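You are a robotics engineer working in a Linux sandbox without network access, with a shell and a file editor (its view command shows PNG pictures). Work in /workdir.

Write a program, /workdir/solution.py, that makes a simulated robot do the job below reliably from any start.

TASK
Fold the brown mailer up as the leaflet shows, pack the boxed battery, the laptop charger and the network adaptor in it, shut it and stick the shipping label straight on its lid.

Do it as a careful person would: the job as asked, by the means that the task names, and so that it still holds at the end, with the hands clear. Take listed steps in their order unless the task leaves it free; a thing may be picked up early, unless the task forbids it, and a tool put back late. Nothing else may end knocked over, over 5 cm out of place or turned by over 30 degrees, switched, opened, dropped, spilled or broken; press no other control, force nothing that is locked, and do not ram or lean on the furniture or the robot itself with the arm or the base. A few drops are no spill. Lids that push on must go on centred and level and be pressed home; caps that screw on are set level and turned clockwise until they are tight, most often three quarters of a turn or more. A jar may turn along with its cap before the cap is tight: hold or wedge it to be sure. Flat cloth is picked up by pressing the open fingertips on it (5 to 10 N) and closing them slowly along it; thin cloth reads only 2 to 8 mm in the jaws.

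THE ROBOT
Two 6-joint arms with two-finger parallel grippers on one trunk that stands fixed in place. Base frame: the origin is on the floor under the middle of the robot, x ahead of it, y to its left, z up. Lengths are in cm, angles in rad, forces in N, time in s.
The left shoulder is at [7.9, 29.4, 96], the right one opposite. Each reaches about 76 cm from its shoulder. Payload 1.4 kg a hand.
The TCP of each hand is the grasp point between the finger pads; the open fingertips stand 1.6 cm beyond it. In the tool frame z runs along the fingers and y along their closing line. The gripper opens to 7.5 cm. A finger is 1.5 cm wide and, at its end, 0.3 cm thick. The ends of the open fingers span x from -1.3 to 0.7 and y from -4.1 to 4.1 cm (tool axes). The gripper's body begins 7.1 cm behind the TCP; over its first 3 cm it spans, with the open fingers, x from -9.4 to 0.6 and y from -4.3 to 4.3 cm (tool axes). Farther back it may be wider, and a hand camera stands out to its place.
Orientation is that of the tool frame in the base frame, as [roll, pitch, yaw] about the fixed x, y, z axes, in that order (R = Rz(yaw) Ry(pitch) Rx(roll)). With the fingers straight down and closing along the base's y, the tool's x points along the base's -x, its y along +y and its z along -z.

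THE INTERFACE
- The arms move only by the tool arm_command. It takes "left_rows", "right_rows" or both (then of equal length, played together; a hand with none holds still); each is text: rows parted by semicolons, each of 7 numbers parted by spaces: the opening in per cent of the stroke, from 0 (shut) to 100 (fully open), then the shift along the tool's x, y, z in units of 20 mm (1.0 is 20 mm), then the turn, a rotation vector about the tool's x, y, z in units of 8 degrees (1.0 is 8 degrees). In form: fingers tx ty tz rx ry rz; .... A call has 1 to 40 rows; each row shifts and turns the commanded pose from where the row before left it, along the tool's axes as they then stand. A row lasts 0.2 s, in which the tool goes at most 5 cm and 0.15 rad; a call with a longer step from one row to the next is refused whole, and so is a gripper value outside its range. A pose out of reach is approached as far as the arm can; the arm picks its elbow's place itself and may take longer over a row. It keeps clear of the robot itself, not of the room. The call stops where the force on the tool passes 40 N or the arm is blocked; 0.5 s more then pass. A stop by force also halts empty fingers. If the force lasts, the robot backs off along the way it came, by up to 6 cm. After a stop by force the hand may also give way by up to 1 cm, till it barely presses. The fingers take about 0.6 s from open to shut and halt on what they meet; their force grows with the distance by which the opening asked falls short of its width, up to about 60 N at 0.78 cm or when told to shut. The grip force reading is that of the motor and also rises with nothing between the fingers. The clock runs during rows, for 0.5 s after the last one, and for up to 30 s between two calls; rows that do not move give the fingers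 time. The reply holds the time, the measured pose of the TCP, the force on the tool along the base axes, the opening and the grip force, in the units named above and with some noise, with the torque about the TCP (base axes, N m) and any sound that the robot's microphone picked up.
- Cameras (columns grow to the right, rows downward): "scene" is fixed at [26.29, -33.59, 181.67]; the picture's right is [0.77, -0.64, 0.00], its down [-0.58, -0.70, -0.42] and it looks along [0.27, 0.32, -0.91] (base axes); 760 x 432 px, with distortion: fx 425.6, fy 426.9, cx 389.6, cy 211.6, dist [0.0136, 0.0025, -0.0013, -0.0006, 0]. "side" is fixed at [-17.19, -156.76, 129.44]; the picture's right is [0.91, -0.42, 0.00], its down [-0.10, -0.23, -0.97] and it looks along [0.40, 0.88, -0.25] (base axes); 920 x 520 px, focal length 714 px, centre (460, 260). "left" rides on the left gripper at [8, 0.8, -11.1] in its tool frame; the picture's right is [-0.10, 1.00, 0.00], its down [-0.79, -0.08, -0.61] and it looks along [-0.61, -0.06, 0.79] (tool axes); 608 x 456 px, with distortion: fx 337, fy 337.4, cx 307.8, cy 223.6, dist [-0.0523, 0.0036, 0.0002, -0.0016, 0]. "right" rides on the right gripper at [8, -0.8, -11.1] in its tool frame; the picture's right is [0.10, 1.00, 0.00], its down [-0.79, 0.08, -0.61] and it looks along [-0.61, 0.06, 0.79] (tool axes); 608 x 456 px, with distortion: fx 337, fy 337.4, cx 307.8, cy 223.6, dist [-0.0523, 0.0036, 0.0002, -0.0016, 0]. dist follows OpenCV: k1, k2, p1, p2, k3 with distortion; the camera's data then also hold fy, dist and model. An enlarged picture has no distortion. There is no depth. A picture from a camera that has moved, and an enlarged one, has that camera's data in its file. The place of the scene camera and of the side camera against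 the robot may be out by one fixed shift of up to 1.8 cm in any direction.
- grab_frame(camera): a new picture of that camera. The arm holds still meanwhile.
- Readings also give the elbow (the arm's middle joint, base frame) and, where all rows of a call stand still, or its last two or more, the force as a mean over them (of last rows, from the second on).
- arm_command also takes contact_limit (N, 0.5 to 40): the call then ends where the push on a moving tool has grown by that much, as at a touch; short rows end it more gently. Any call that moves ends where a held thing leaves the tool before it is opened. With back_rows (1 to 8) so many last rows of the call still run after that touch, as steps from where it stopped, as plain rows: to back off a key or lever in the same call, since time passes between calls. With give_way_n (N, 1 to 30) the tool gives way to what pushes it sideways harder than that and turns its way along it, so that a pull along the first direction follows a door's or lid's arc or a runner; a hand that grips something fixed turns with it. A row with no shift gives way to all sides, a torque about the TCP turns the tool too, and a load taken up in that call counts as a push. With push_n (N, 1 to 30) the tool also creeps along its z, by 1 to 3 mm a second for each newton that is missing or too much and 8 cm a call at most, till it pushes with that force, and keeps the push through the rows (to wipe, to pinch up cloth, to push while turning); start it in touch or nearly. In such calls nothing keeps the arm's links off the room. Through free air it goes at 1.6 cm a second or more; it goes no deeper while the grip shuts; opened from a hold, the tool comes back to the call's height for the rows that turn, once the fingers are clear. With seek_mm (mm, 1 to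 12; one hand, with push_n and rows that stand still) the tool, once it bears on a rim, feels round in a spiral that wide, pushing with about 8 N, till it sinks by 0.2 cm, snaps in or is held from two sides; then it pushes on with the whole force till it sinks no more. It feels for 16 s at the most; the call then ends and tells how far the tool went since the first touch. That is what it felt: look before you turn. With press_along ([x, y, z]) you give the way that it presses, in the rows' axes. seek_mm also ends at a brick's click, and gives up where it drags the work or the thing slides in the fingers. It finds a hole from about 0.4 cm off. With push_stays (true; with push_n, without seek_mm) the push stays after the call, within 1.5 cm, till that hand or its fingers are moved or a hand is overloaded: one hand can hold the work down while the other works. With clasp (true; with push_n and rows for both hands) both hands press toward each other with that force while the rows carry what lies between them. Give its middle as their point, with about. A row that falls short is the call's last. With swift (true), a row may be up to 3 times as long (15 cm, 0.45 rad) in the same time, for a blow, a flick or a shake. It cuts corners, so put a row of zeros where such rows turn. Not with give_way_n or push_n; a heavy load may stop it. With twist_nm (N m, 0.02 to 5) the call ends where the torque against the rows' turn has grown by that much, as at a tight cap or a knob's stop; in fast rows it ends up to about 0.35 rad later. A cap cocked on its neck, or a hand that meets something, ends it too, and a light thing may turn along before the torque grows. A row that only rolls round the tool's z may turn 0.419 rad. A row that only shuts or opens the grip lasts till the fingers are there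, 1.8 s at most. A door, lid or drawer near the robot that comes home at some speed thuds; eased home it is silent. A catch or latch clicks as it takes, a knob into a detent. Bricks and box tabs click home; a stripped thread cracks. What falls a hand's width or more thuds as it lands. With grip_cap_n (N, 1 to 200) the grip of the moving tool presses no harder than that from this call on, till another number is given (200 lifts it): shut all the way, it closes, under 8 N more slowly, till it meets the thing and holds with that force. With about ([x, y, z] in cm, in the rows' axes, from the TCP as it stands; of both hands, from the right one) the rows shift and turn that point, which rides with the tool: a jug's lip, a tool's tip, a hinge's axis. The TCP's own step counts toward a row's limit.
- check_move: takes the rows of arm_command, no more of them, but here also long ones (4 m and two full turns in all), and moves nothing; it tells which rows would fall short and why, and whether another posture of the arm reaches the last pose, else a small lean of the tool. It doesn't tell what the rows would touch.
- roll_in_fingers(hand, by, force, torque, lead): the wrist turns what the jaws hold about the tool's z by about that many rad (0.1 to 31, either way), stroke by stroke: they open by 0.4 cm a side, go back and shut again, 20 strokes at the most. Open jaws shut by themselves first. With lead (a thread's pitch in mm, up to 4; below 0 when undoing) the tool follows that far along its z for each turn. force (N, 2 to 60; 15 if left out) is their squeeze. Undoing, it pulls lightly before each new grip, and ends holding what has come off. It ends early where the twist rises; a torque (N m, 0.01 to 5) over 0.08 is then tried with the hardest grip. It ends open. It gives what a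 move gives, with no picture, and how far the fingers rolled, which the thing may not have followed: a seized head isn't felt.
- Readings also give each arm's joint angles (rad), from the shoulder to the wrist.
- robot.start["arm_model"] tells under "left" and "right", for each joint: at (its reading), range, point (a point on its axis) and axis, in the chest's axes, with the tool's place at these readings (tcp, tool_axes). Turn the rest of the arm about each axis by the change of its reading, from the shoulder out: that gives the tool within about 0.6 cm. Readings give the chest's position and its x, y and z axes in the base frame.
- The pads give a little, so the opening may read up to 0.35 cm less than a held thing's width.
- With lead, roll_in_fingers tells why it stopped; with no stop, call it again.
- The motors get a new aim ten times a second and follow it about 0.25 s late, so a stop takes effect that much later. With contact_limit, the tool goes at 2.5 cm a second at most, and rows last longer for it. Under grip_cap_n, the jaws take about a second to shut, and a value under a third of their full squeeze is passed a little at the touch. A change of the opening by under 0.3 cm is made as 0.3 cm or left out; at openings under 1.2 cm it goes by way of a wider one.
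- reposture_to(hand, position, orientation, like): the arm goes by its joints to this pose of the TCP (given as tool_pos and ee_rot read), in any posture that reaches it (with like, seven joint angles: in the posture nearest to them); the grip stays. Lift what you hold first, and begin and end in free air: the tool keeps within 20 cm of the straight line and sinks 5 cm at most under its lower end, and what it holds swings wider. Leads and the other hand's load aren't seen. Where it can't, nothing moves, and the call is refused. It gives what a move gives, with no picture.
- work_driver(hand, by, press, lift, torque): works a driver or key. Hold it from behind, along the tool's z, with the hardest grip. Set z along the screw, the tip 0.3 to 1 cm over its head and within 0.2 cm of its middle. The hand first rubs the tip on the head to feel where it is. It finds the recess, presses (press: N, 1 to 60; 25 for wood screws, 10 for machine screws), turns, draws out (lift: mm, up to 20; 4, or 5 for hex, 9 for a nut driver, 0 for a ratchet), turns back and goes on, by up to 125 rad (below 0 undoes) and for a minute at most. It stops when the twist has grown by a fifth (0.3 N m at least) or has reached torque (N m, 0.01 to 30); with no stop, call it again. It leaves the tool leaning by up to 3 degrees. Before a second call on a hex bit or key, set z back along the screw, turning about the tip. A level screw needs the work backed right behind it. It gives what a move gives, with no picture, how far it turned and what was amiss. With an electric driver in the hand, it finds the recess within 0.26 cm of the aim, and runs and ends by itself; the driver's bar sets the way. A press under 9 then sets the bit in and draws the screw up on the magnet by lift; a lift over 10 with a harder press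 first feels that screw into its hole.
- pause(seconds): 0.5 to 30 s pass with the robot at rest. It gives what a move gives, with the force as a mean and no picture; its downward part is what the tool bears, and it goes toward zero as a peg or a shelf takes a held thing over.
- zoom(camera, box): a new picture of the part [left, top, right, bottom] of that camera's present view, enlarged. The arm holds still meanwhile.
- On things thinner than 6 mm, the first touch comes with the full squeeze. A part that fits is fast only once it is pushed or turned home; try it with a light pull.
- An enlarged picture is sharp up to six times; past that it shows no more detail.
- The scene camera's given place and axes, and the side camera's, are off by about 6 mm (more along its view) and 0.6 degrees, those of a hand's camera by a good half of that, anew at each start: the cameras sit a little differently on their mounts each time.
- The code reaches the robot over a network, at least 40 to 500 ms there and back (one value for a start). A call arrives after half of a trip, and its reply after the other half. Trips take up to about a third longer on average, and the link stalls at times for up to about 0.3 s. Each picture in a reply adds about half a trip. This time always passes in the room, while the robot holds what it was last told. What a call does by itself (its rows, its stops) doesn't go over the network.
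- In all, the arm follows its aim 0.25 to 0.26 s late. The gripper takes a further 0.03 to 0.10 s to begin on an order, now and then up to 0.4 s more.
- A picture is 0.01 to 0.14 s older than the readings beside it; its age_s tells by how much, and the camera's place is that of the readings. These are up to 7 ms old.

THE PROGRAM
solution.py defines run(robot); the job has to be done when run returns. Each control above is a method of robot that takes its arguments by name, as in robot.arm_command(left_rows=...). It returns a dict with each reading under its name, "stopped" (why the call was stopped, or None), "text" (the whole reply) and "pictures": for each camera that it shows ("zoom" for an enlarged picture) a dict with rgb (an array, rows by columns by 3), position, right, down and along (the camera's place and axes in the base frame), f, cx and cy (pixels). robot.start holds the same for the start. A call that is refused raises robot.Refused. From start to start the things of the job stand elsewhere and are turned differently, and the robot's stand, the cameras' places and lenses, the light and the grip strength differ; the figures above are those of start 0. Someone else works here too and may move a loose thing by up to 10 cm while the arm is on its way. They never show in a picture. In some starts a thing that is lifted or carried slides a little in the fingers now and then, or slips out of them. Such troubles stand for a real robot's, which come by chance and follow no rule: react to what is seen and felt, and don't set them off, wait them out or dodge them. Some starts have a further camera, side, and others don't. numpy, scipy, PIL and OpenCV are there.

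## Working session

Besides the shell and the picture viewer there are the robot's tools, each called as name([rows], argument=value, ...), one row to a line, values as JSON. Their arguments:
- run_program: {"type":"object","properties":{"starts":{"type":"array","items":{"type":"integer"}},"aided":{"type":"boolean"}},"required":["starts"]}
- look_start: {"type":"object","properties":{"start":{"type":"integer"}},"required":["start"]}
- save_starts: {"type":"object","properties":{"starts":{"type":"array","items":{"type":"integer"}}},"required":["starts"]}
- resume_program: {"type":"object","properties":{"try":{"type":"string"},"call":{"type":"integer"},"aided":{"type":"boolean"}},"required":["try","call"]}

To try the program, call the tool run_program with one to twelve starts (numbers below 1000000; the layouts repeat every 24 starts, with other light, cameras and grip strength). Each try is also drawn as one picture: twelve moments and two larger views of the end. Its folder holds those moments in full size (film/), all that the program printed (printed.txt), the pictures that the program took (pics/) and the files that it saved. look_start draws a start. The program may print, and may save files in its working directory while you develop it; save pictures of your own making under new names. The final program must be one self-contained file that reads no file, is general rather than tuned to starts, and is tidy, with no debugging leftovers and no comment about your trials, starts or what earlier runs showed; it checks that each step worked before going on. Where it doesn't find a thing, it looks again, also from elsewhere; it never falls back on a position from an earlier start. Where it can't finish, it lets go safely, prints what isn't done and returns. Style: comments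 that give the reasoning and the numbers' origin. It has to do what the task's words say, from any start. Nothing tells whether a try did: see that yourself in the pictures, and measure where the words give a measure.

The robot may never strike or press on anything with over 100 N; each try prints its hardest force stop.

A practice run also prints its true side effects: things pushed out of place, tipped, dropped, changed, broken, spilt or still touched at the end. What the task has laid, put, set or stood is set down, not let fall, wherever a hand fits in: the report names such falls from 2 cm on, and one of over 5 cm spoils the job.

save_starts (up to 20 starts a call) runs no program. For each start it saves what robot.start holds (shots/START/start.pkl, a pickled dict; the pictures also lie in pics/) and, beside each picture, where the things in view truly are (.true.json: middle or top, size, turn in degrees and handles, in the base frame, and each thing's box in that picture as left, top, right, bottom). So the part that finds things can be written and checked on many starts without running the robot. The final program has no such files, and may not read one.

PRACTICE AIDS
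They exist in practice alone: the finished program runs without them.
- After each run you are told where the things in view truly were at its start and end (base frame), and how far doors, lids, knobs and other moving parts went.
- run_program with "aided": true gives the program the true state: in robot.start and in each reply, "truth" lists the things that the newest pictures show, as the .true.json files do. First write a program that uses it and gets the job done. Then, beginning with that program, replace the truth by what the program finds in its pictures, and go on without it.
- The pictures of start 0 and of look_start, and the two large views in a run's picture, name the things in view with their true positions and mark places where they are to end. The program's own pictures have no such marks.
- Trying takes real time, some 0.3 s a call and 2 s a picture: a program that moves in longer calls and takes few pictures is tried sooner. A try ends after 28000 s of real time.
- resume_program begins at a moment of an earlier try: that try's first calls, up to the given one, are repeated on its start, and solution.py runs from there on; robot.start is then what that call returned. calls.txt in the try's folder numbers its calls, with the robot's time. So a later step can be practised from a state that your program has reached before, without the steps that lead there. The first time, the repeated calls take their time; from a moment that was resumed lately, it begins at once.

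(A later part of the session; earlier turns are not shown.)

run_program(starts=[0,3,5,12,18,21], aided=true)

```text
start 0: the program ran to its end; ended at 1285 s after 671 calls; force stops 4, the hardest at 60 N; side effects: none; picture: runs/094_start0/film.png
truly, at the start (base frame, cm): brown mailer middle [46.5, -0.7, 74.1], turned -62.0 degrees; boxed battery middle [56.9, 28.3, 74.8], turned 120.0 degrees; brown mailer inside top [46.9, -0.5, 74.3], turned -62.0 degrees; laptop charger middle [38.5, 41.2, 75.1], turned -105.0 degrees; network adaptor middle [36.1, -32.9, 74.8], turned 10.0 degrees; shipping label middle [69.7, -26.9, 81.5], turned -128.0 degrees; brown mailer left inner wall middle [36.3, 18.7, 74.1], turned to 0.0 degrees (shut 90.0, open 0.0); brown mailer left wall top middle [38.1, 15.2, 74.1], turned to 0.0 degrees (shut 90.0, open 0.0); brown mailer left outer wall middle [40.0, 11.7, 74.1], turned to -0.0 degrees (shut 90.0, open 0.0); brown mailer left front ear middle [33.4, 6.2, 74.1], turned to -0.0 degrees (shut 90.0, open 0.0); brown mailer left back ear middle [48.2, 14.0, 74.1], turned to 0.0 degrees (shut 90.0, open 0.0); brown mailer left lid wing middle [55.8, 17.7, 74.1], turned to 0.0 degrees (shut 90.0, open 0.0); brown mailer front wall middle [39.0, -4.6, 74.1], turned to -0.0 degrees (shut 90.0, open 0.0); brown mailer back wall middle [54.1, 3.4, 74.1], turned to -0.0 degrees (shut 90.0, open 0.0); brown mailer lid middle [61.5, 7.3, 74.1], turned to -0.0 degrees (shut 90.0, open 0.0); brown mailer tuck flap middle [68.6, 11.0, 74.1], turned to -0.0 degrees (shut 90.0, open 0.0)
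truly, at the end (base frame, cm): brown mailer middle [41.3, 1.0, 74.1], turned -90.0 degrees; boxed battery middle [58.1, 40.0, 74.8], turned 135.0 degrees; brown mailer inside top [41.7, 1.0, 74.3], turned -90.0 degrees; laptop charger middle [38.7, 48.0, 75.1], turned -91.0 degrees; network adaptor middle [39.2, -45.0, 74.8], turned 0.0 degrees; shipping label middle [66.3, -21.7, 74.0], turned -133.0 degrees; label feeder middle [73.2, -29.7, 77.7], turned -128.0 degrees; brown mailer right lid wing middle [49.7, -10.8, 85.5], turned to 0.0 degrees (shut 90.0, open 0.0); brown mailer right inner wall middle [41.3, -18.7, 80.9], turned to 1.1 degrees (shut 90.0, open 0.0); brown mailer right back ear middle [45.3, -9.5, 78.1], turned to 74.7 degrees (shut 90.0, open 0.0); brown mailer right wall top middle [41.3, -15.6, 78.5], turned to 1.1 degrees (shut 90.0, open 0.0); brown mailer tuck flap middle [52.1, 1.0, 93.3], turned to -0.8 degrees (shut 90.0, open 0.0); brown mailer left inner wall middle [41.3, 16.2, 82.4], turned to 31.1 degrees (shut 90.0, open 0.0); brown mailer lid middle [49.7, 1.0, 85.7], turned to 0.7 degrees (shut 90.0, open 0.0); brown mailer right outer wall middle [41.3, -12.3, 76.2], turned to 34.8 degrees (shut 90.0, open 0.0); brown mailer left wall top middle [41.3, 17.3, 78.8], turned to 43.2 degrees (shut 90.0, open 0.0)
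truly, parts that move: brown mailer left inner wall turns from 90 (shut) to 0 (open) degrees: 0 at the start, 0 to 70.9 on the way, 31.1 at the end; brown mailer left wall top turns from 90 (shut) to 0 (open) degrees: 0 at the start, 0 to 93.6 on the way, 43.2 at the end; brown mailer left outer wall turns from 90 (shut) to 0 (open) degrees: -0 at the start, -0 to 90 on the way, 35.8 at the end; brown mailer left front ear turns from 90 (shut) to 0 (open) degrees: -0 at the start, -7.9 to 144.6 on the way, 82.9 at the end; brown mailer left back ear turns from 90 (shut) to 0 (open) degrees: 0 at the start, -28.6 to 126.7 on the way, 62.4 at the end; brown mailer left lid wing turns from 90 (shut) to 0 (open) degrees: 0 at the start, 0 to 0 on the way, -0 at the end; brown mailer front wall turns from 90 (shut) to 0 (open) degrees: -0 at the start, -0.5 to 140.3 on the way, 82 at the end; brown mailer back wall turns from 90 (shut) to 0 (open) degrees: -0 at the start, -0 to 148.8 on the way, 72.6 at the end

start 3: the program ran to its end; ended at 993 s after 455 calls; force stops 1, the hardest at 40 N; side effects: sp label is still touched; picture: runs/094_start3/film.png
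truly, at the start (base frame, cm): brown mailer middle [42.4, 2.2, 74.1], turned -100.0 degrees; boxed battery middle [56.8, 42.6, 74.8], turned 141.0 degrees; brown mailer inside top [42.8, 2.2, 74.3], turned -100.0 degrees; laptop charger middle [62.3, 25.4, 75.1], turned -168.0 degrees; network adaptor middle [37.4, -32.0, 74.8], turned 8.0 degrees; shipping label middle [46.8, -37.3, 81.5], turned -77.0 degrees; brown mailer right front ear middle [32.1, -8.3, 74.1], turned to -0.0 degrees (shut 90.0, open 0.0); brown mailer front wall middle [34.0, 3.7, 74.1], turned to -0.0 degrees (shut 90.0, open 0.0); brown mailer right outer wall middle [40.1, -11.6, 74.1], turned to -0.0 degrees (shut 90.0, open 0.0); brown mailer right wall top middle [39.4, -15.5, 74.1], turned to 0.0 degrees (shut 90.0, open 0.0); brown mailer right inner wall middle [38.8, -19.3, 74.1], turned to 0.0 degrees (shut 90.0, open 0.0); brown mailer right back ear middle [48.7, -11.1, 74.1], turned to 0.0 degrees (shut 90.0, open 0.0); brown mailer left front ear middle [36.2, 15.6, 74.1], turned to -0.0 degrees (shut 90.0, open 0.0); brown mailer back wall middle [50.9, 0.8, 74.1], turned to -0.0 degrees (shut 90.0, open 0.0); brown mailer left inner wall middle [46.1, 23.8, 74.1], turned to 0.0 degrees (shut 90.0, open 0.0); brown mailer left outer wall middle [44.8, 16.0, 74.1], turned to -0.0 degrees (shut 90.0, open 0.0)
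truly, at the end (base frame, cm): brown mailer middle [41.2, 11.7, 74.1], turned -96.0 degrees; boxed battery middle [59.0, 52.6, 74.8], turned 179.0 degrees; brown mailer inside top [41.6, 11.7, 74.3], turned -96.0 degrees; laptop charger middle [62.3, 25.4, 75.1], turned -168.0 degrees; network adaptor middle [37.4, -32.0, 74.8], turned 8.0 degrees; shipping label middle [47.0, -37.4, 81.3], turned -76.0 degrees; label feeder middle [51.3, -36.3, 77.7], turned -76.0 degrees; brown mailer left inner wall middle [43.1, 30.3, 82.1], turned to 1.2 degrees (shut 90.0, open 0.0); brown mailer left wall top middle [42.8, 27.6, 79.3], turned to 1.2 degrees (shut 90.0, open 0.0); brown mailer left front ear middle [39.0, 22.0, 77.9], turned to 88.8 degrees (shut 90.0, open 0.0); brown mailer left outer wall middle [42.5, 24.7, 76.6], turned to 42.7 degrees (shut 90.0, open 0.0); brown mailer left lid wing middle [51.6, 22.6, 85.3], turned to 0.1 degrees (shut 90.0, open 0.0); brown mailer right inner wall middle [39.3, -7.2, 81.8], turned to 1.2 degrees (shut 90.0, open 0.0); brown mailer left back ear middle [46.5, 21.9, 78.2], turned to 71.4 degrees (shut 90.0, open 0.0); brown mailer front wall middle [35.8, 12.3, 77.7], turned to 82.1 degrees (shut 90.0, open 0.0); brown mailer right wall top middle [39.6, -4.4, 79.1], turned to 1.1 degrees (shut 90.0, open 0.0)
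truly, parts that move: brown mailer right front ear turns from 90 (shut) to 0 (open) degrees: -0 at the start, -8.2 to 148.1 on the way, 84.9 at the end; brown mailer front wall turns from 90 (shut) to 0 (open) degrees: -0 at the start, -0.4 to 140.5 on the way, 82.1 at the end; brown mailer right outer wall turns from 90 (shut) to 0 (open) degrees: -0 at the start, -0 to 84.3 on the way, 40.5 at the end; brown mailer right wall top turns from 90 (shut) to 0 (open) degrees: 0 at the start, -0.3 to 8.3 on the way, 1.1 at the end; brown mailer right inner wall turns from 90 (shut) to 0 (open) degrees: 0 at the start, -0.2 to 7.5 on the way, 1.2 at the end; brown mailer right back ear turns from 90 (shut) to 0 (open) degrees: 0 at the start, -27.5 to 126.4 on the way, 71.7 at the end; brown mailer left front ear turns from 90 (shut) to 0 (open) degrees: -0 at the start, -8.2 to 154.6 on the way, 88.8 at the end; brown mailer back wall turns from 90 (shut) to 0 (open) degrees: -0 at the start, -0 to 148.1 on the way, 68.6 at the end

start 5: the program ran to its end; ended at 606 s after 283 calls; force stops 0; side effects: none; picture: runs/094_start5/film.png
truly, at the start (base frame, cm): brown mailer middle [43.8, 1.0, 74.1], turned -82.0 degrees; boxed battery middle [65.4, 29.9, 74.8], turned 63.0 degrees; brown mailer inside top [44.2, 1.0, 74.3], turned -82.0 degrees; laptop charger middle [49.8, 38.4, 75.1], turned 159.0 degrees; network adaptor middle [44.2, -38.0, 74.8], turned 30.0 degrees; shipping label middle [54.9, -39.8, 81.5], turned -96.0 degrees; brown mailer right front ear middle [37.2, -12.2, 74.1], turned to -0.0 degrees (shut 90.0, open 0.0); brown mailer front wall middle [35.4, -0.2, 74.1], turned to -0.0 degrees (shut 90.0, open 0.0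); brown mailer right outer wall middle [45.8, -12.9, 74.1], turned to -0.0 degrees (shut 90.0, open 0.0); brown mailer right wall top middle [46.3, -16.8, 74.1], turned to 0.0 degrees (shut 90.0, open 0.0); brown mailer right inner wall middle [46.9, -20.7, 74.1], turned to 0.0 degrees (shut 90.0, open 0.0); brown mailer right back ear middle [53.8, -9.9, 74.1], turned to 0.0 degrees (shut 90.0, open 0.0); brown mailer left inner wall middle [40.7, 22.6, 74.1], turned to 0.0 degrees (shut 90.0, open 0.0); brown mailer left front ear middle [33.8, 11.8, 74.1], turned to -0.0 degrees (shut 90.0, open 0.0); brown mailer back wall middle [52.3, 2.2, 74.1], turned to -0.0 degrees (shut 90.0, open 0.0); brown mailer left wall top middle [41.3, 18.8, 74.1], turned to 0.0 degrees (shut 90.0, open 0.0)
truly, at the end (base frame, cm): brown mailer middle [40.3, 0.3, 74.2], turned -86.0 degrees; boxed battery middle [65.4, 29.9, 74.8], turned 63.0 degrees; brown mailer inside top [40.7, 0.4, 74.3], turned -86.0 degrees; laptop charger middle [49.8, 38.4, 75.1], turned 159.0 degrees; network adaptor middle [44.2, -38.0, 74.8], turned 30.0 degrees; shipping label middle [55.6, -40.8, 81.5], turned -112.0 degrees; label feeder middle [59.4, -40.3, 77.7], turned -96.0 degrees; brown mailer right inner wall middle [41.8, -21.5, 74.2], turned to 0.0 degrees (shut 90.0, open 0.0); brown mailer right wall top middle [41.5, -17.6, 74.2], turned to -0.0 degrees (shut 90.0, open 0.0); brown mailer left inner wall middle [38.9, 22.2, 74.2], turned to -0.0 degrees (shut 90.0, open 0.0); brown mailer right outer wall middle [41.2, -13.6, 74.2], turned to 0.0 degrees (shut 90.0, open 0.0); brown mailer left wall top middle [39.2, 18.3, 74.2], turned to -0.0 degrees (shut 90.0, open 0.0); brown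 mailer right back ear middle [49.5, -11.2, 74.2], turned to 0.0 degrees (shut 90.0, open 0.0); brown mailer left front ear middle [31.2, 11.9, 74.2], turned to 0.0 degrees (shut 90.0, open 0.0); brown mailer right lid wing middle [57.9, -10.4, 74.2], turned to 0.0 degrees (shut 90.0, open 0.0); brown mailer left outer wall middle [39.4, 14.3, 74.2], turned to 0.0 degrees (shut 90.0, open 0.0)
truly, parts that move: brown mailer right front ear turns from 90 (shut) to 0 (open) degrees: -0 at the start, -0 to -0 on the way, 0 at the end; brown mailer front wall turns from 90 (shut) to 0 (open) degrees: -0 at the start, -0.1 to -0 on the way, -0.1 at the end; brown mailer right outer wall turns from 90 (shut) to 0 (open) degrees: -0 at the start, -0 to -0 on the way, 0 at the end; brown mailer right wall top turns from 90 (shut) to 0 (open) degrees: 0 at the start, 0 to 0 on the way, -0 at the end; brown mailer right inner wall turns from 90 (shut) to 0 (open) degrees: 0 at the start, 0 to 0 on the way, 0 at the end; brown mailer right back ear turns from 90 (shut) to 0 (open) degrees: 0 at the start, 0 to 0 on the way, 0 at the end; brown mailer left inner wall turns from 90 (shut) to 0 (open) degrees: 0 at the start, 0 to 0 on the way, -0 at the end; brown mailer left front ear turns from 90 (shut) to 0 (open) degrees: -0 at the start, -0 to -0 on the way, 0 at the end

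start 12: the program ran to its end; ended at 557 s after 306 calls; force stops 1, the hardest at 40 N; side effects: sp label is still touched; picture: runs/094_start12/film.png
truly, at the start (base frame, cm): brown mailer middle [52.2, 8.5, 74.1], turned 109.0 degrees; boxed battery middle [66.7, 27.1, 74.8], turned -3.0 degrees; brown mailer inside top [51.8, 8.4, 74.3], turned 109.0 degrees; laptop charger middle [49.6, 35.5, 75.1], turned 153.0 degrees; network adaptor middle [38.6, -50.2, 74.8], turned 136.0 degrees; shipping label middle [66.3, -35.6, 81.5], turned -115.0 degrees; brown mailer right lid wing middle [32.4, 14.2, 74.1], turned to 0.0 degrees (shut 90.0, open 0.0); brown mailer right back ear middle [40.3, 17.2, 74.1], turned to 0.0 degrees (shut 90.0, open 0.0); brown mailer right outer wall middle [47.6, 21.7, 74.1], turned to -0.0 degrees (shut 90.0, open 0.0); brown mailer right wall top middle [46.3, 25.5, 74.1], turned to 0.0 degrees (shut 90.0, open 0.0); brown mailer right inner wall middle [45.0, 29.2, 74.1], turned to 0.0 degrees (shut 90.0, open 0.0); brown mailer lid middle [36.2, 2.9, 74.1], turned to -0.0 degrees (shut 90.0, open 0.0); brown mailer back wall middle [44.1, 5.7, 74.1], turned to -0.0 degrees (shut 90.0, open 0.0); brown mailer tuck flap middle [28.7, 0.3, 74.1], turned to -0.0 degrees (shut 90.0, open 0.0); brown mailer right front ear middle [56.1, 22.8, 74.1], turned to -0.0 degrees (shut 90.0, open 0.0); brown mailer front wall middle [60.3, 11.4, 74.1], turned to -0.0 degrees (shut 90.0, open 0.0)
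truly, at the end (base frame, cm): brown mailer middle [42.2, -0.5, 74.6], turned -95.0 degrees; boxed battery middle [60.2, 44.8, 74.8], turned 0.0 degrees; brown mailer inside top [42.6, -0.5, 74.7], turned -95.0 degrees; laptop charger middle [42.4, 44.8, 75.1], turned 180.0 degrees; network adaptor middle [38.6, -50.2, 74.8], turned 136.0 degrees; shipping label middle [66.3, -35.6, 81.3], turned -115.0 degrees; label feeder middle [70.4, -37.5, 77.7], turned -115.0 degrees; brown mailer right lid wing middle [58.0, -13.6, 74.2], turned to 0.0 degrees (shut 90.0, open 0.0); brown mailer right back ear middle [49.5, -13.3, 74.2], turned to 0.0 degrees (shut 90.0, open 0.0); brown mailer right inner wall middle [40.4, -22.3, 74.6], turned to 0.0 degrees (shut 90.0, open 0.0); brown mailer right wall top middle [40.7, -18.4, 74.6], turned to 0.0 degrees (shut 90.0, open 0.0); brown mailer right outer wall middle [41.0, -14.4, 74.6], turned to 0.0 degrees (shut 90.0, open 0.0); brown mailer left inner wall middle [43.9, 21.3, 74.6], turned to 0.0 degrees (shut 90.0, open 0.0); brown mailer tuck flap middle [67.0, -2.5, 74.2], turned to 0.0 degrees (shut 90.0, open 0.0); brown mailer left front ear middle [34.8, 12.3, 75.4], turned to 0.0 degrees (shut 90.0, open 0.0); brown mailer left wall top middle [43.6, 17.5, 74.6], turned to 0.1 degrees (shut 90.0, open 0.0)
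truly, parts that move: brown mailer right lid wing turns from 90 (shut) to 0 (open) degrees: 0 at the start, 0 to 0 on the way, 0 at the end; brown mailer right back ear turns from 90 (shut) to 0 (open) degrees: 0 at the start, 0 to 0.1 on the way, 0 at the end; brown mailer right outer wall turns from 90 (shut) to 0 (open) degrees: -0 at the start, -0 to 2.3 on the way, 0 at the end; brown mailer right wall top turns from 90 (shut) to 0 (open) degrees: 0 at the start, -0.1 to 0 on the way, 0 at the end; brown mailer right inner wall turns from 90 (shut) to 0 (open) degrees: 0 at the start, -0.1 to 0 on the way, 0 at the end; brown mailer lid turns from 90 (shut) to 0 (open) degrees: -0 at the start, -0.6 to 3.2 on the way, -0.1 at the end; brown mailer back wall turns from 90 (shut) to 0 (open) degrees: -0 at the start, -0 to 23 on the way, 5.3 at the end; brown mailer tuck flap turns from 90 (shut) to 0 (open) degrees: -0 at the start, -0 to -0 on the way, 0 at the end

start 18: the program ran to its end; ended at 836 s after 417 calls; force stops 0; side effects: none; picture: runs/094_start18/film.png
truly, at the start (base frame, cm): brown mailer middle [46.4, -21.0, 74.1], turned -16.0 degrees; boxed battery middle [40.9, 26.0, 74.8], turned -12.0 degrees; brown mailer inside top [46.6, -20.6, 74.3], turned -16.0 degrees; laptop charger middle [30.1, 11.0, 75.1], turned 158.0 degrees; network adaptor middle [27.8, -36.9, 74.8], turned 95.0 degrees; shipping label middle [35.1, -38.5, 81.5], turned -115.0 degrees; brown mailer left lid wing middle [39.6, -1.6, 74.1], turned to 0.0 degrees (shut 90.0, open 0.0); brown mailer left back ear middle [37.0, -9.6, 74.1], turned to 0.0 degrees (shut 90.0, open 0.0); brown mailer left inner wall middle [25.4, -15.0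, 74.1], turned to 0.0 degrees (shut 90.0, open 0.0); brown mailer left wall top middle [29.1, -16.1, 74.1], turned to 0.0 degrees (shut 90.0, open 0.0); brown mailer left front ear middle [32.5, -25.7, 74.1], turned to -0.0 degrees (shut 90.0, open 0.0); label feeder middle [39.2, -40.4, 77.7], turned -115.0 degrees; brown mailer left outer wall middle [33.0, -17.2, 74.1], turned to -0.0 degrees (shut 90.0, open 0.0); brown mailer front wall middle [44.1, -29.2, 74.1], turned to -0.0 degrees (shut 90.0, open 0.0); brown mailer lid middle [51.0, -4.6, 74.1], turned to -0.0 degrees (shut 90.0, open 0.0); brown mailer tuck flap middle [53.2, 3.1, 74.1], turned to -0.0 degrees (shut 90.0, open 0.0)
truly, at the end (base frame, cm): brown mailer middle [40.9, -6.6, 74.1], turned -87.0 degrees; boxed battery middle [32.5, 38.2, 74.8], turned 45.0 degrees; brown mailer inside top [41.3, -6.6, 74.3], turned -87.0 degrees; laptop charger middle [47.7, 40.9, 75.1], turned 90.0 degrees; network adaptor middle [27.8, -36.9, 74.8], turned 95.0 degrees; shipping label middle [35.1, -38.5, 81.5], turned -115.0 degrees; label feeder middle [39.2, -40.4, 77.7], turned -115.0 degrees; brown mailer right front ear middle [36.1, -19.1, 77.6], turned to -1.1 degrees (shut 90.0, open 0.0); brown mailer right inner wall middle [42.1, -28.5, 74.2], turned to 0.0 degrees (shut 90.0, open 0.0); brown mailer right wall top middle [41.9, -24.6, 74.2], turned to 0.0 degrees (shut 90.0, open 0.0); brown mailer right outer wall middle [41.7, -20.6, 74.2], turned to 0.0 degrees (shut 90.0, open 0.0); brown mailer right lid wing middle [51.1, -18.0, 85.1], turned to 0.1 degrees (shut 90.0, open 0.0); brown mailer left inner wall middle [39.7, 15.2, 74.2], turned to 0.3 degrees (shut 90.0, open 0.0);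 brown mailer right back ear middle [48.2, -18.4, 77.2], turned to -10.5 degrees (shut 90.0, open 0.0); brown mailer front wall middle [35.5, -6.9, 77.7], turned to 81.5 degrees (shut 90.0, open 0.0); brown mailer left wall top middle [39.9, 11.3, 74.2], turned to -0.4 degrees (shut 90.0, open 0.0)
truly, parts that move: brown mailer left lid wing turns from 90 (shut) to 0 (open) degrees: 0 at the start, 0 to 0.1 on the way, 0.1 at the end; brown mailer left back ear turns from 90 (shut) to 0 (open) degrees: 0 at the start, -27.4 to 126.9 on the way, 72.1 at the end; brown mailer left inner wall turns from 90 (shut) to 0 (open) degrees: 0 at the start, -0.3 to 0.5 on the way, 0.3 at the end; brown mailer left wall top turns from 90 (shut) to 0 (open) degrees: 0 at the start, -0.8 to 0 on the way, -0.4 at the end; brown mailer left front ear turns from 90 (shut) to 0 (open) degrees: -0 at the start, -7 to 155.6 on the way, 89.2 at the end; brown mailer left outer wall turns from 90 (shut) to 0 (open) degrees: -0 at the start, -0.1 to 3.2 on the way, 0 at the end; brown mailer front wall turns from 90 (shut) to 0 (open) degrees: -0 at the start, -0.7 to 139.9 on the way, 81.5 at the end; brown mailer lid turns from 90 (shut) to 0 (open) degrees: -0 at the start, -0.2 to 8.9 on the way, 0.8 at the end

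start 21: the program ran to its end; ended at 620 s after 268 calls; force stops 0; side effects: sp label is still touched; picture: runs/094_start21/film.png
truly, at the start (base frame, cm): brown mailer middle [43.4, -4.5, 74.1], turned -93.0 degrees; boxed battery middle [51.1, 34.3, 74.8], turned -162.0 degrees; brown mailer inside top [43.8, -4.5, 74.3], turned -93.0 degrees; laptop charger middle [67.2, 39.2, 75.1], turned 41.0 degrees; network adaptor middle [51.5, -43.3, 74.8], turned -47.0 degrees; shipping label middle [69.8, -31.0, 81.5], turned -102.0 degrees; brown mailer right front ear middle [34.3, -16.2, 74.1], turned to -0.0 degrees (shut 90.0, open 0.0); brown mailer right outer wall middle [42.6, -18.5, 74.1], turned to -0.0 degrees (shut 90.0, open 0.0); brown mailer right wall top middle [42.4, -22.5, 74.1], turned to 0.0 degrees (shut 90.0, open 0.0); brown mailer right inner wall middle [42.1, -26.4, 74.1], turned to 0.0 degrees (shut 90.0, open 0.0); brown mailer front wall middle [34.9, -4.0, 74.1], turned to -0.0 degrees (shut 90.0, open 0.0); brown mailer right back ear middle [51.1, -17.1, 74.1], turned to 0.0 degrees (shut 90.0, open 0.0); brown mailer back wall middle [52.0, -5.0, 74.1], turned to -0.0 degrees (shut 90.0, open 0.0); brown mailer right lid wing middle [59.5, -17.3, 74.1], turned to 0.0 degrees (shut 90.0, open 0.0); brown mailer left front ear middle [35.7, 8.1, 74.1], turned to -0.0 degrees (shut 90.0, open 0.0); brown mailer lid middle [60.3, -5.5, 74.1], turned to -0.0 degrees (shut 90.0, open 0.0)
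truly, at the end (base frame, cm): brown mailer middle [43.5, -1.3, 74.2], turned -87.0 degrees; boxed battery middle [51.1, 34.3, 74.8], turned -162.0 degrees; brown mailer inside top [43.9, -1.3, 74.3], turned -87.0 degrees; laptop charger middle [67.2, 39.2, 75.1], turned 41.0 degrees; network adaptor middle [51.5, -43.3, 74.8], turned -47.0 degrees; shipping label middle [69.8, -31.0, 81.3], turned -102.0 degrees; label feeder middle [74.2, -31.9, 77.7], turned -102.0 degrees; brown mailer right lid wing middle [60.8, -12.4, 74.2], turned to 0.0 degrees (shut 90.0, open 0.0); brown mailer right back ear middle [52.4, -13.1, 74.2], turned to 0.1 degrees (shut 90.0, open 0.0); brown mailer right inner wall middle [44.5, -23.2, 74.2], turned to -0.0 degrees (shut 90.0, open 0.0); brown mailer right wall top middle [44.3, -19.3, 74.2], turned to -0.0 degrees (shut 90.0, open 0.0); brown mailer right outer wall middle [44.1, -15.3, 74.2], turned to 0.0 degrees (shut 90.0, open 0.0); brown mailer tuck flap middle [68.4, -0.2, 74.2], turned to -0.0 degrees (shut 90.0, open 0.0); brown mailer lid middle [60.4, -0.5, 74.2], turned to 0.0 degrees (shut 90.0, open 0.0); brown mailer left inner wall middle [42.5, 20.6, 74.2], turned to 0.0 degrees (shut 90.0, open 0.0); brown mailer back wall middle [52.0, -0.9, 74.2], turned to -0.0 degrees (shut 90.0, open 0.0)
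truly, parts that move: brown mailer right front ear turns from 90 (shut) to 0 (open) degrees: -0 at the start, -0 to -0 on the way, 0 at the end; brown mailer right outer wall turns from 90 (shut) to 0 (open) degrees: -0 at the start, -0 to -0 on the way, 0 at the end; brown mailer right wall top turns from 90 (shut) to 0 (open) degrees: 0 at the start, 0 to 0 on the way, -0 at the end; brown mailer right inner wall turns from 90 (shut) to 0 (open) degrees: 0 at the start, 0 to 0 on the way, -0 at the end; brown mailer front wall turns from 90 (shut) to 0 (open) degrees: -0 at the start, -0 to -0 on the way, 0 at the end; brown mailer right back ear turns from 90 (shut) to 0 (open) degrees: 0 at the start, 0 to 0.1 on the way, 0.1 at the end; brown mailer back wall turns from 90 (shut) to 0 (open) degrees: -0 at the start, -0 to -0 on the way, -0 at the end; brown mailer right lid wing turns from 90 (shut) to 0 (open) degrees: 0 at the start, 0 to 0 on the way, 0 at the end
```

```bash
cd /workdir; dev/log 150 . 094 | awk '/^## /{n++} n<=2' | grep -v "^ *[0-9]* heard" | head -190
```

```text
## 094_start0
 cal max 0.12 18
 gauge 0.0 0.4 0.1
 edge 30.7 b -0.1 0.1 -0.4; c 0.8 0.2 0.2; a 0.0 0.5 1.2; 0.0 -0.4 -0.7
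== cal n74 t111 p31 cpu7 46.9 -0.5 -62 
 place 46.9 -0.5 -62 -> 40.5 0.0 -89 3.0
 aside battery 57.3 28.4 120
 grip battery l [18.6 22.9 0.8] lag [0 -0.1 -0.1] F [-0 0 -0] w5.59
 place 46.9 -0.5 -62 -> 40.5 0.0 -89 3.0
 slide 11 11 4.021097066343439
 STOP 91 stopped in row 6 (right hand): the force on the tool passed its limit at 40 N (the readings are from after the
 again stopped in row 6 (right hand): the force on the tool passed its limit at 40 N (the readings are from after the stop); the commanded pose is now
 see 0.0 0.0 0.0 
 place 46.9 -0.5 -62 -> 40.5 0.0 -89 3.0
 slide 11 11 4.021097066343439
 STOP 118 stopped in row 5 (right hand): the force on the tool passed its limit at 40 N (the readings are from after the
 again stopped in row 5 (right hand): the force on the tool passed its limit at 40 N (the readings are from after the stop); the commanded pose is now
 see 0.0 0.0 0.0 
 place 46.9 -0.5 -62 -> 40.5 0.0 -89 3.0
 slide 11 11 4.021097066343439
 slid r [11.7 13.8 -0.1] lag [0.2 -1.3 0.2] F [0 -2 -1] w0.00
 see -0.8 0.4 6.1 
 place 40.9 0.8 -83 -> 40.9 0.8 -83 2.9
== place n151 t249 p55 cpu15 40.9 0.8 -83 
 edge l [3.6 -10.3 0.2] lag [0.4 -0.3 0.1] F [0 6 -2] w3.07
 45 l [3.3 -2.6 12.5] lag [0.7 -3 -0.2] F [0 0 -0] w3.00
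 SHORT 157 left hand out of reach, approached as far as the arm can: row 7 (row 7: the arm would meet the other arm; short by 0.7 cm and 0.0 rad)
 again raise the front wall a row fell short
 SHORT 162 left hand out of reach, approached as far as the arm can: row 7 (row 7: the arm would meet the other arm; short by 0.5 cm and 0.0 rad)
 SHORT 167 left hand out of reach, approached as far as the arm can: row 2 (row 2: the arm would meet the other arm; short by 1.0 cm and 0.0 rad)
 SHORT 172 left hand out of reach, approached as far as the arm can: row 2 (row 2: the arm would meet the other arm; short by 1.1 cm and 0.0 rad)
 see -0.1 0.0 0.0 f-0 b0
 edge l [3.8 -10.4 0.1] lag [0.2 -0.2 0.2] F [0 6 -1] w3.00
 45 l [3.2 -2.8 12.4] lag [0.8 -2.9 -0.1] F [0 0 -0] w2.94
 SHORT 199 left hand out of reach, approached as far as the arm can: row 7 (row 7: the arm would meet the other arm; short by 0.9 cm and 0.0 rad)
 again raise the front wall a row fell short
 SHORT 204 left hand out of reach, approached as far as the arm can: row 7 (row 7: the arm would meet the other arm; short by 0.5 cm and 0.0 rad)
 SHORT 209 left hand out of reach, approached as far as the arm can: row 2 (row 2: the arm would meet the other arm; short by 0.6 cm and 0.0 rad)
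 SHORT 214 left hand out of reach, approached as far as the arm can: row 1 (row 1: the arm would meet the other arm; short by 0.4 cm and 0.0 rad)
 see 0.0 0.0 -1.0 2 f2 b0
 edge l [3.8 -10.4 -0] lag [0.2 -0.2 0.3] F [0 6 -0] w3.04
 45 l [3.8 -5.2 11.9] lag [0.2 -0.5 0.4] F [0 4 -1] w3.02
 under l [5.2 -11.3 0.2] lag [-0.2 0.7 0.3] F [-0 3 -2] w0.00
 apex l [5.1 -5.6 5.5] lag [-0.1 0.2 0.2] F [-0 5 -0] w0.00
 see 0.0 0.0 0.0 f42 b12
 apex l [9.1 12.5 17.8] lag [-0.4 -0.1 0.5] F [-1 -1 1] w0.00
 see 0.4 -0.2 0.0 b22 l-0
 apex l [8.7 12.4 18.2] lag [0 0.1 0] F [-0 -1 0] w0.00
 see 0.0 0.0 0.0 b25 l0
 apex l [4.2 -1.6 4] lag [-1.2 1.5 0.4] F [-3 -7 -12] w0.00
 see 0.0 0.0 0.0 b85 l1 fl1 lbe-11 rbe-11
 apex l [-3.5 -0.3 4] lag [-0.5 -0.1 0.2] F [-0 8 -10] w0.00
 see 0.0 0.0 0.0 f82
== walls n331 t631 p80 cpu22 40.7 0.5 -84 f82 b84 lbe-11 rbe-11
 place 40.7 0.5 -84 -> 40.5 0.0 -89 3.0
 aside charger 38.6 40.4 77
 grip charger l [40.6 2.3 0.7] lag [-0 -0 -0] F [0 0 -2] w4.39
 place 40.7 0.5 -84 -> 40.5 0.0 -89 3.0
 see 0.0 0.3 0.1 
 place 40.8 -0.0 -89 -> 40.8 -0.0 -89 3.0
 apex l [7.8 -2.9 2.4] lag [0.3 0.5 -0.3] F [-2 -1 -1] w0.00
 apex l [8 3.8 3.4] lag [0 -0.7 -0.6] F [-2 1 -1] w0.00
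 see 0.0 0.0 0.0 b64 lfe83 lbe72
== ears1 n375 t731 p86 cpu24 40.8 -0.0 -89 f88 b64 lfe83 lbe72 rbe-11
 place 40.8 -0.0 -89 -> 40.8 -0.0 -89 3.0
 see 0.0 0.0 0.0 f82
 aside adaptor 36.5 -32.2 11
 grip adaptor r [32.9 -5.5 0.7] lag [-0.1 0.2 -0] F [0 0 -1] w2.54
 place 40.8 -0.0 -89 -> 40.8 -0.0 -89 3.0
 apex r [7.8 -3 2.4] lag [0.3 0.6 -0.2] F [-2 -1 -1] w0.00
 apex r [8.2 3.9 3.2] lag [-0.1 -0.4 -0.2] F [-2 2 -1] w0.00
 see 0.1 0.4 0.0 b63 rfe90 rbe75
== ears2 n443 t863 p100 cpu27 41.2 -0.1 -89 f87 b63 lfe83 rfe90 lbe72 rbe75
 place 41.2 -0.1 -89 -> 41.2 -0.1 -89 3.0
 under r [23.9 -1.8 0.2] lag [-0.6 -0.2 0.3] F [-2 1 -1] w0.00
 apex r [9.6 -2 13.2] lag [0.1 0 -0.1] F [-1 0 -0] w0.00
 see -0.6 -0.2 0.0 b64 rbe88 ro44
== up1 n462 t900 p103 cpu28 41.0 0.5 -89 f88 b64 lfe83 rfe90 lbe72 rbe88 ro44
 place 41.0 0.5 -89 -> 41.0 0.5 -89 3.0
 see 0.0 0.1 0.0 f82 rbe75
 under l [23.6 -2 0.5] lag [-0.3 -0 -0] F [-2 0 -1] w0.00
 apex l [9.4 -2 13.5] lag [0.3 0 -0.4] F [-1 0 -1] w0.00
 see 0.5 0.1 -1.0 b65 lbe87 lo43
== up2 n504 t980 p111 cpu29 41.2 -0.0 -90 f88 b65 lfe83 rfe90 lbe87 rbe75 lo43 ro43
 place 41.2 -0.0 -90 -> 41.2 -0.0 -90 3.0
 apex l [8.5 4.1 20] lag [0.2 -0.4 -0.3] F [1 -2 -0] w0.00
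 see -0.1 0.0 0.0 b84 l1 ro34
 shut l [7.9 5.8 6.6] lag [2.1 -3.3 -4.1] F [0 1 -8] w0.00
 locked 32 l [6.5 2 0.9] lag [3.4 0.5 1.4] F [6 -1 -15] w0.00
 see -0.9 -0.4 2.0 b72 lbe74 lo54 lt63 li40
 shut l [9.8 2.5 2.6] lag [0.2 -0 -0.1] F [0 0 -0] w0.00
 STOP 555 stopped in row 1 (left hand): the force on the tool passed its limit at 60 N (the readings are from after the 
 again lock the left wall stopped in row 1 (left hand): the force on the tool passed its limit at 60 N (the readings are from after the stop); the com
 see -0.1 0.4 -1.0 f82 b72 lbe62 lo36 lt43 li31
 shut l [9.8 2.5 2.4] lag [0.2 -0 0.1] F [0 -0 1] w0.00
 STOP 594 stopped in row 1 (left hand): the force on the tool passed its limit at 43 N (the readings are from after the 
 again lock the left wall stopped in row 1 (left hand): the force on the tool passed its limit at 43 N (the readings are from after the stop); the com
 see -0.1 0.5 -1.0 f82 b73 lo36 lt43 li31
FAIL roll1 Trouble('could not lock the left wall')
 label 10 0.5 -0.0 -0.4 -0.8 -0.0 0.1 0.6
 twist 0.7 0 [1.4 -1.8 0.2] 0.0
 twist 0.7 10 [1.4 -1.6 0.3] 0.0
 twist 0.7 20 [1.2 -1.4 0.4] 0.0
 twist 0.4 0 [0.9 -1.7 0.2] 0.0
 twist 0.4 10 [0.9 -1.5 0.3] 0.0
 twist 0.4 20 [0.8 -1.4 0.4] 0.0
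 twist 0.1 0 [0.5 -1.8 0.1] 0.0
 twist 0.1 10 [0.4 -1.7 0.3] 0.0
 twist 0.1 20 [0.3 -1.7 0.3] 0.0
 twist -0.2 0 [0.1 -2.1 0] 0.0
 twist -0.2 10 [0.1 -1.9 0.1] 0.0
 twist -0.2 20 [-0.1 -1.9 0.2] 0.0
 twist -0.5 0 [-0.5 -2 0.1] 0.0
 twist -0.5 10 [-0.3 -2.3 0.3] 0.0
 twist -0.5 20 [-0.5 -2.5 0.3] 0.0
 twist -0.8 0 [-1.4 -1.4 2.3] 0.0
 held (-0.8, 10) [-0.4 13.6 7.3] 180 dyaw -4.3
## 094_start3
 cal max 0.14 18
 gauge -0.5 -0.0 1.0
 edge 30.7 b -0.4 0.2 -0.2; c 0.3 0.6 -0.7; a -0.2 0.3 2.2; -0.4 -0.2 0.1
== cal n61 t105 p24 cpu6 42.5 2.7 -99 
 place 42.5 2.7 -99 -> 40.5 0.0 -89 3.0
 slide 6 6 5.311006051473441
 STOP 65 stopped in row 6 (left hand): the force on the tool passed its limit at 40 N (the readings are from after the 
 again stopped in row 6 (left hand): the force on the tool passed its limit at 40 N (the readings are from after the stop); the commanded pose is now 
 see 0.0 0.0 0.0 
 place 42.5 2.7 -99 -> 40.5 0.0 -89 3.0
 slide 6 6 5.311006051473441
 slid r [12.8 11.9 -0] lag [-0.9 0.6 0.1] F [-2 1 -3] w0.00
 see -0.6 -0.2 -4.0 
 place 40.3 0.6 -93 -> 40.3 0.6 -93 2.7
== place n87 t162 p31 cpu9 40.3 0.6 -93 
 edge r [3.5 -10.4 0.1] lag [0.5 -0.3 0.1] F [0 6 -1] w3.06
 45 r [3.1 -2.6 12.5] lag [0.9 -3 -0.3] F [1 0 -0] w3.00
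 edge r [3.7 -10.3 -0.1] lag [0.3 -0.3 0.4] F [0 6 -0] w3.04
 45 r [3.8 -5.1 12.1] lag [0.2 -0.6 0.2] F [0 5 -2] w3.04
 under r [5.2 -11.4 0.2] lag [-0.2 0.8 0.3] F [-0 4 -2] w0.00
 apex r [5.1 -5.6 5.6] lag [-0.1 0.2 0.2] F [-0 5 -0] w0.00
 see 0.0 0.0 0.0 f42 b12
 apex r [9.1 12.7 17.6] lag [-0.4 -0.3 0.7] F [-0 -2 1] w0.00
 see -0.2 -0.2 0.0 b22 l0
 apex r [8.7 12.7 18.2] lag [0 -0.3 0.1] F [0 -2 1] w0.00
 see 0.0 0.0 0.0 b24 l0
 apex r [4.2 -1.3 3.8] lag [-1.2 1.3 0.5] F [-2 -7 -12] w0.00
 see 0.0 0.0 0.0 b84 l1 fl1 lbe-10 rbe-11
 apex r [-3.7 -0.2 3.9] lag [-0.3 -0.2 0.2] F [-0 7 -9] w0.00
 see 0.0 0.0 0.0 f82
== walls n187 t407 p46 cpu13 40.1 0.8 -93 f82 b84 lbe-10 rbe-11
 place 40.1 0.8 -93 -> 40.1 0.8 -93 3.0
 apex l [7.8 -3 2.1] lag [0.3 0.5 0] F [-1 -1 0] w0.00
 apex l [8.3 3.8 3] lag [-0.2 -0.6 -0.2] F [-2 1 -1] w0.00
 see -0.0 0.2 0.0 b67 lfe89 lbe71
== ears1 n213 t471 p49 cpu14 40.3 0.8 -93 f88 b67 lfe89 lbe71 rbe-10
 place 40.3 0.8 -93 -> 40.5 12.5 -96 2.7
 see 0.3 0.3 -0.0 
 place 40.8 12.2 -96 -> 40.8 12.2 -96 2.8
 see 0.0 0.0 0.0 f82
 apex r [7.9 -2.8 2.4] lag [0.1 0.3 -0.3] F [-3 -1 -1] w0.00
 apex r [8.1 4.1 3.4] lag [-0 -0.8 -0.5] F [-2 1 -1] w0.00
 see -0.1 0.2 1.0 b65 rfe85 rbe72
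== ears2 n262 t593 p58 cpu17 41.0 12.3 -95 f87 b65 lfe89 rfe85 lbe71 rbe72
 place 41.0 12.3 -95 -> 41.0 12.3 -95 2.8
 under r [23.9 -1.8 0.1] lag [-0.6 -0.2 0.4] F [-3 0 -1] w0.00
 apex r [9.6 -1.8 13.4] lag [0.1 -0.2 -0.3] F [-2 0 -1] w0.00
 see -0.7 -0.8 0.0 b66 rbe87 ro42
== up1 n281 t632 p61 cpu17 40.3 13.1 -95 f89 b66 lfe89 rfe85 lbe71 rbe87 ro42
 place 40.3 13.1 -95 -> 40.3 13.1 -95 2.7
 see 0.2 0.0 0.0 f82 rbe72
 aside battery 56.4 43.0 142
 grip battery l [31 14.4 0.6] lag [0.1 0 0.1] F [-0 0 -0] w5.59
 place 40.3 12.9 -95 -> 40.3 12.9 -95 2.7
 under l [23.9 -2 0.3] lag [-0.6 -0 0.2] F [-2 1 -0] w0.04
 apex l [9.5 -2.2 13.2] lag [0.2 0.2 -0] F [-1 0 -0] w0.05
 see 0.5 0.2 0.0 b67 lbe88 lo44
== up2 n337 t761 p71 cpu19 40.4 12.4 -95 f88 b67 lfe89 rfe85 lbe88 rbe72 lo44 ro42
 place 40.4 12.4 -95 -> 40.4 12.4 -95 2.7
 again straighten the back wall the left hand can't reach its work
 see 0.0 0.0 0.0 f82 b67 l0 lbe71
 again straighten the back wall the left hand can't reach its work
 see 0.1 0.4 0.0 b68 l0
 again straighten the back wall the left hand can't reach its work
 see 0.1 0.3 0.0 b69 l0
FAIL roll1 Trouble('could not straighten the back wall')
 label -20 0.7 -0.4 -0.3 -0.0 -0.1 -0.2 -1.2
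 twist 0.7 0 [1.2 -2.8 1.2] 0.0
 twist 0.7 10 [1.2 -2.7 1.2] 0.0
 twist 0.7 20 [1.2 -2.8 1.2] 0.0
 twist 0.4 0 [0.9 -2.5 -0.1] 0.0
 twist 0.4 10 [0.8 -2.4 -0.1] 0.0
```

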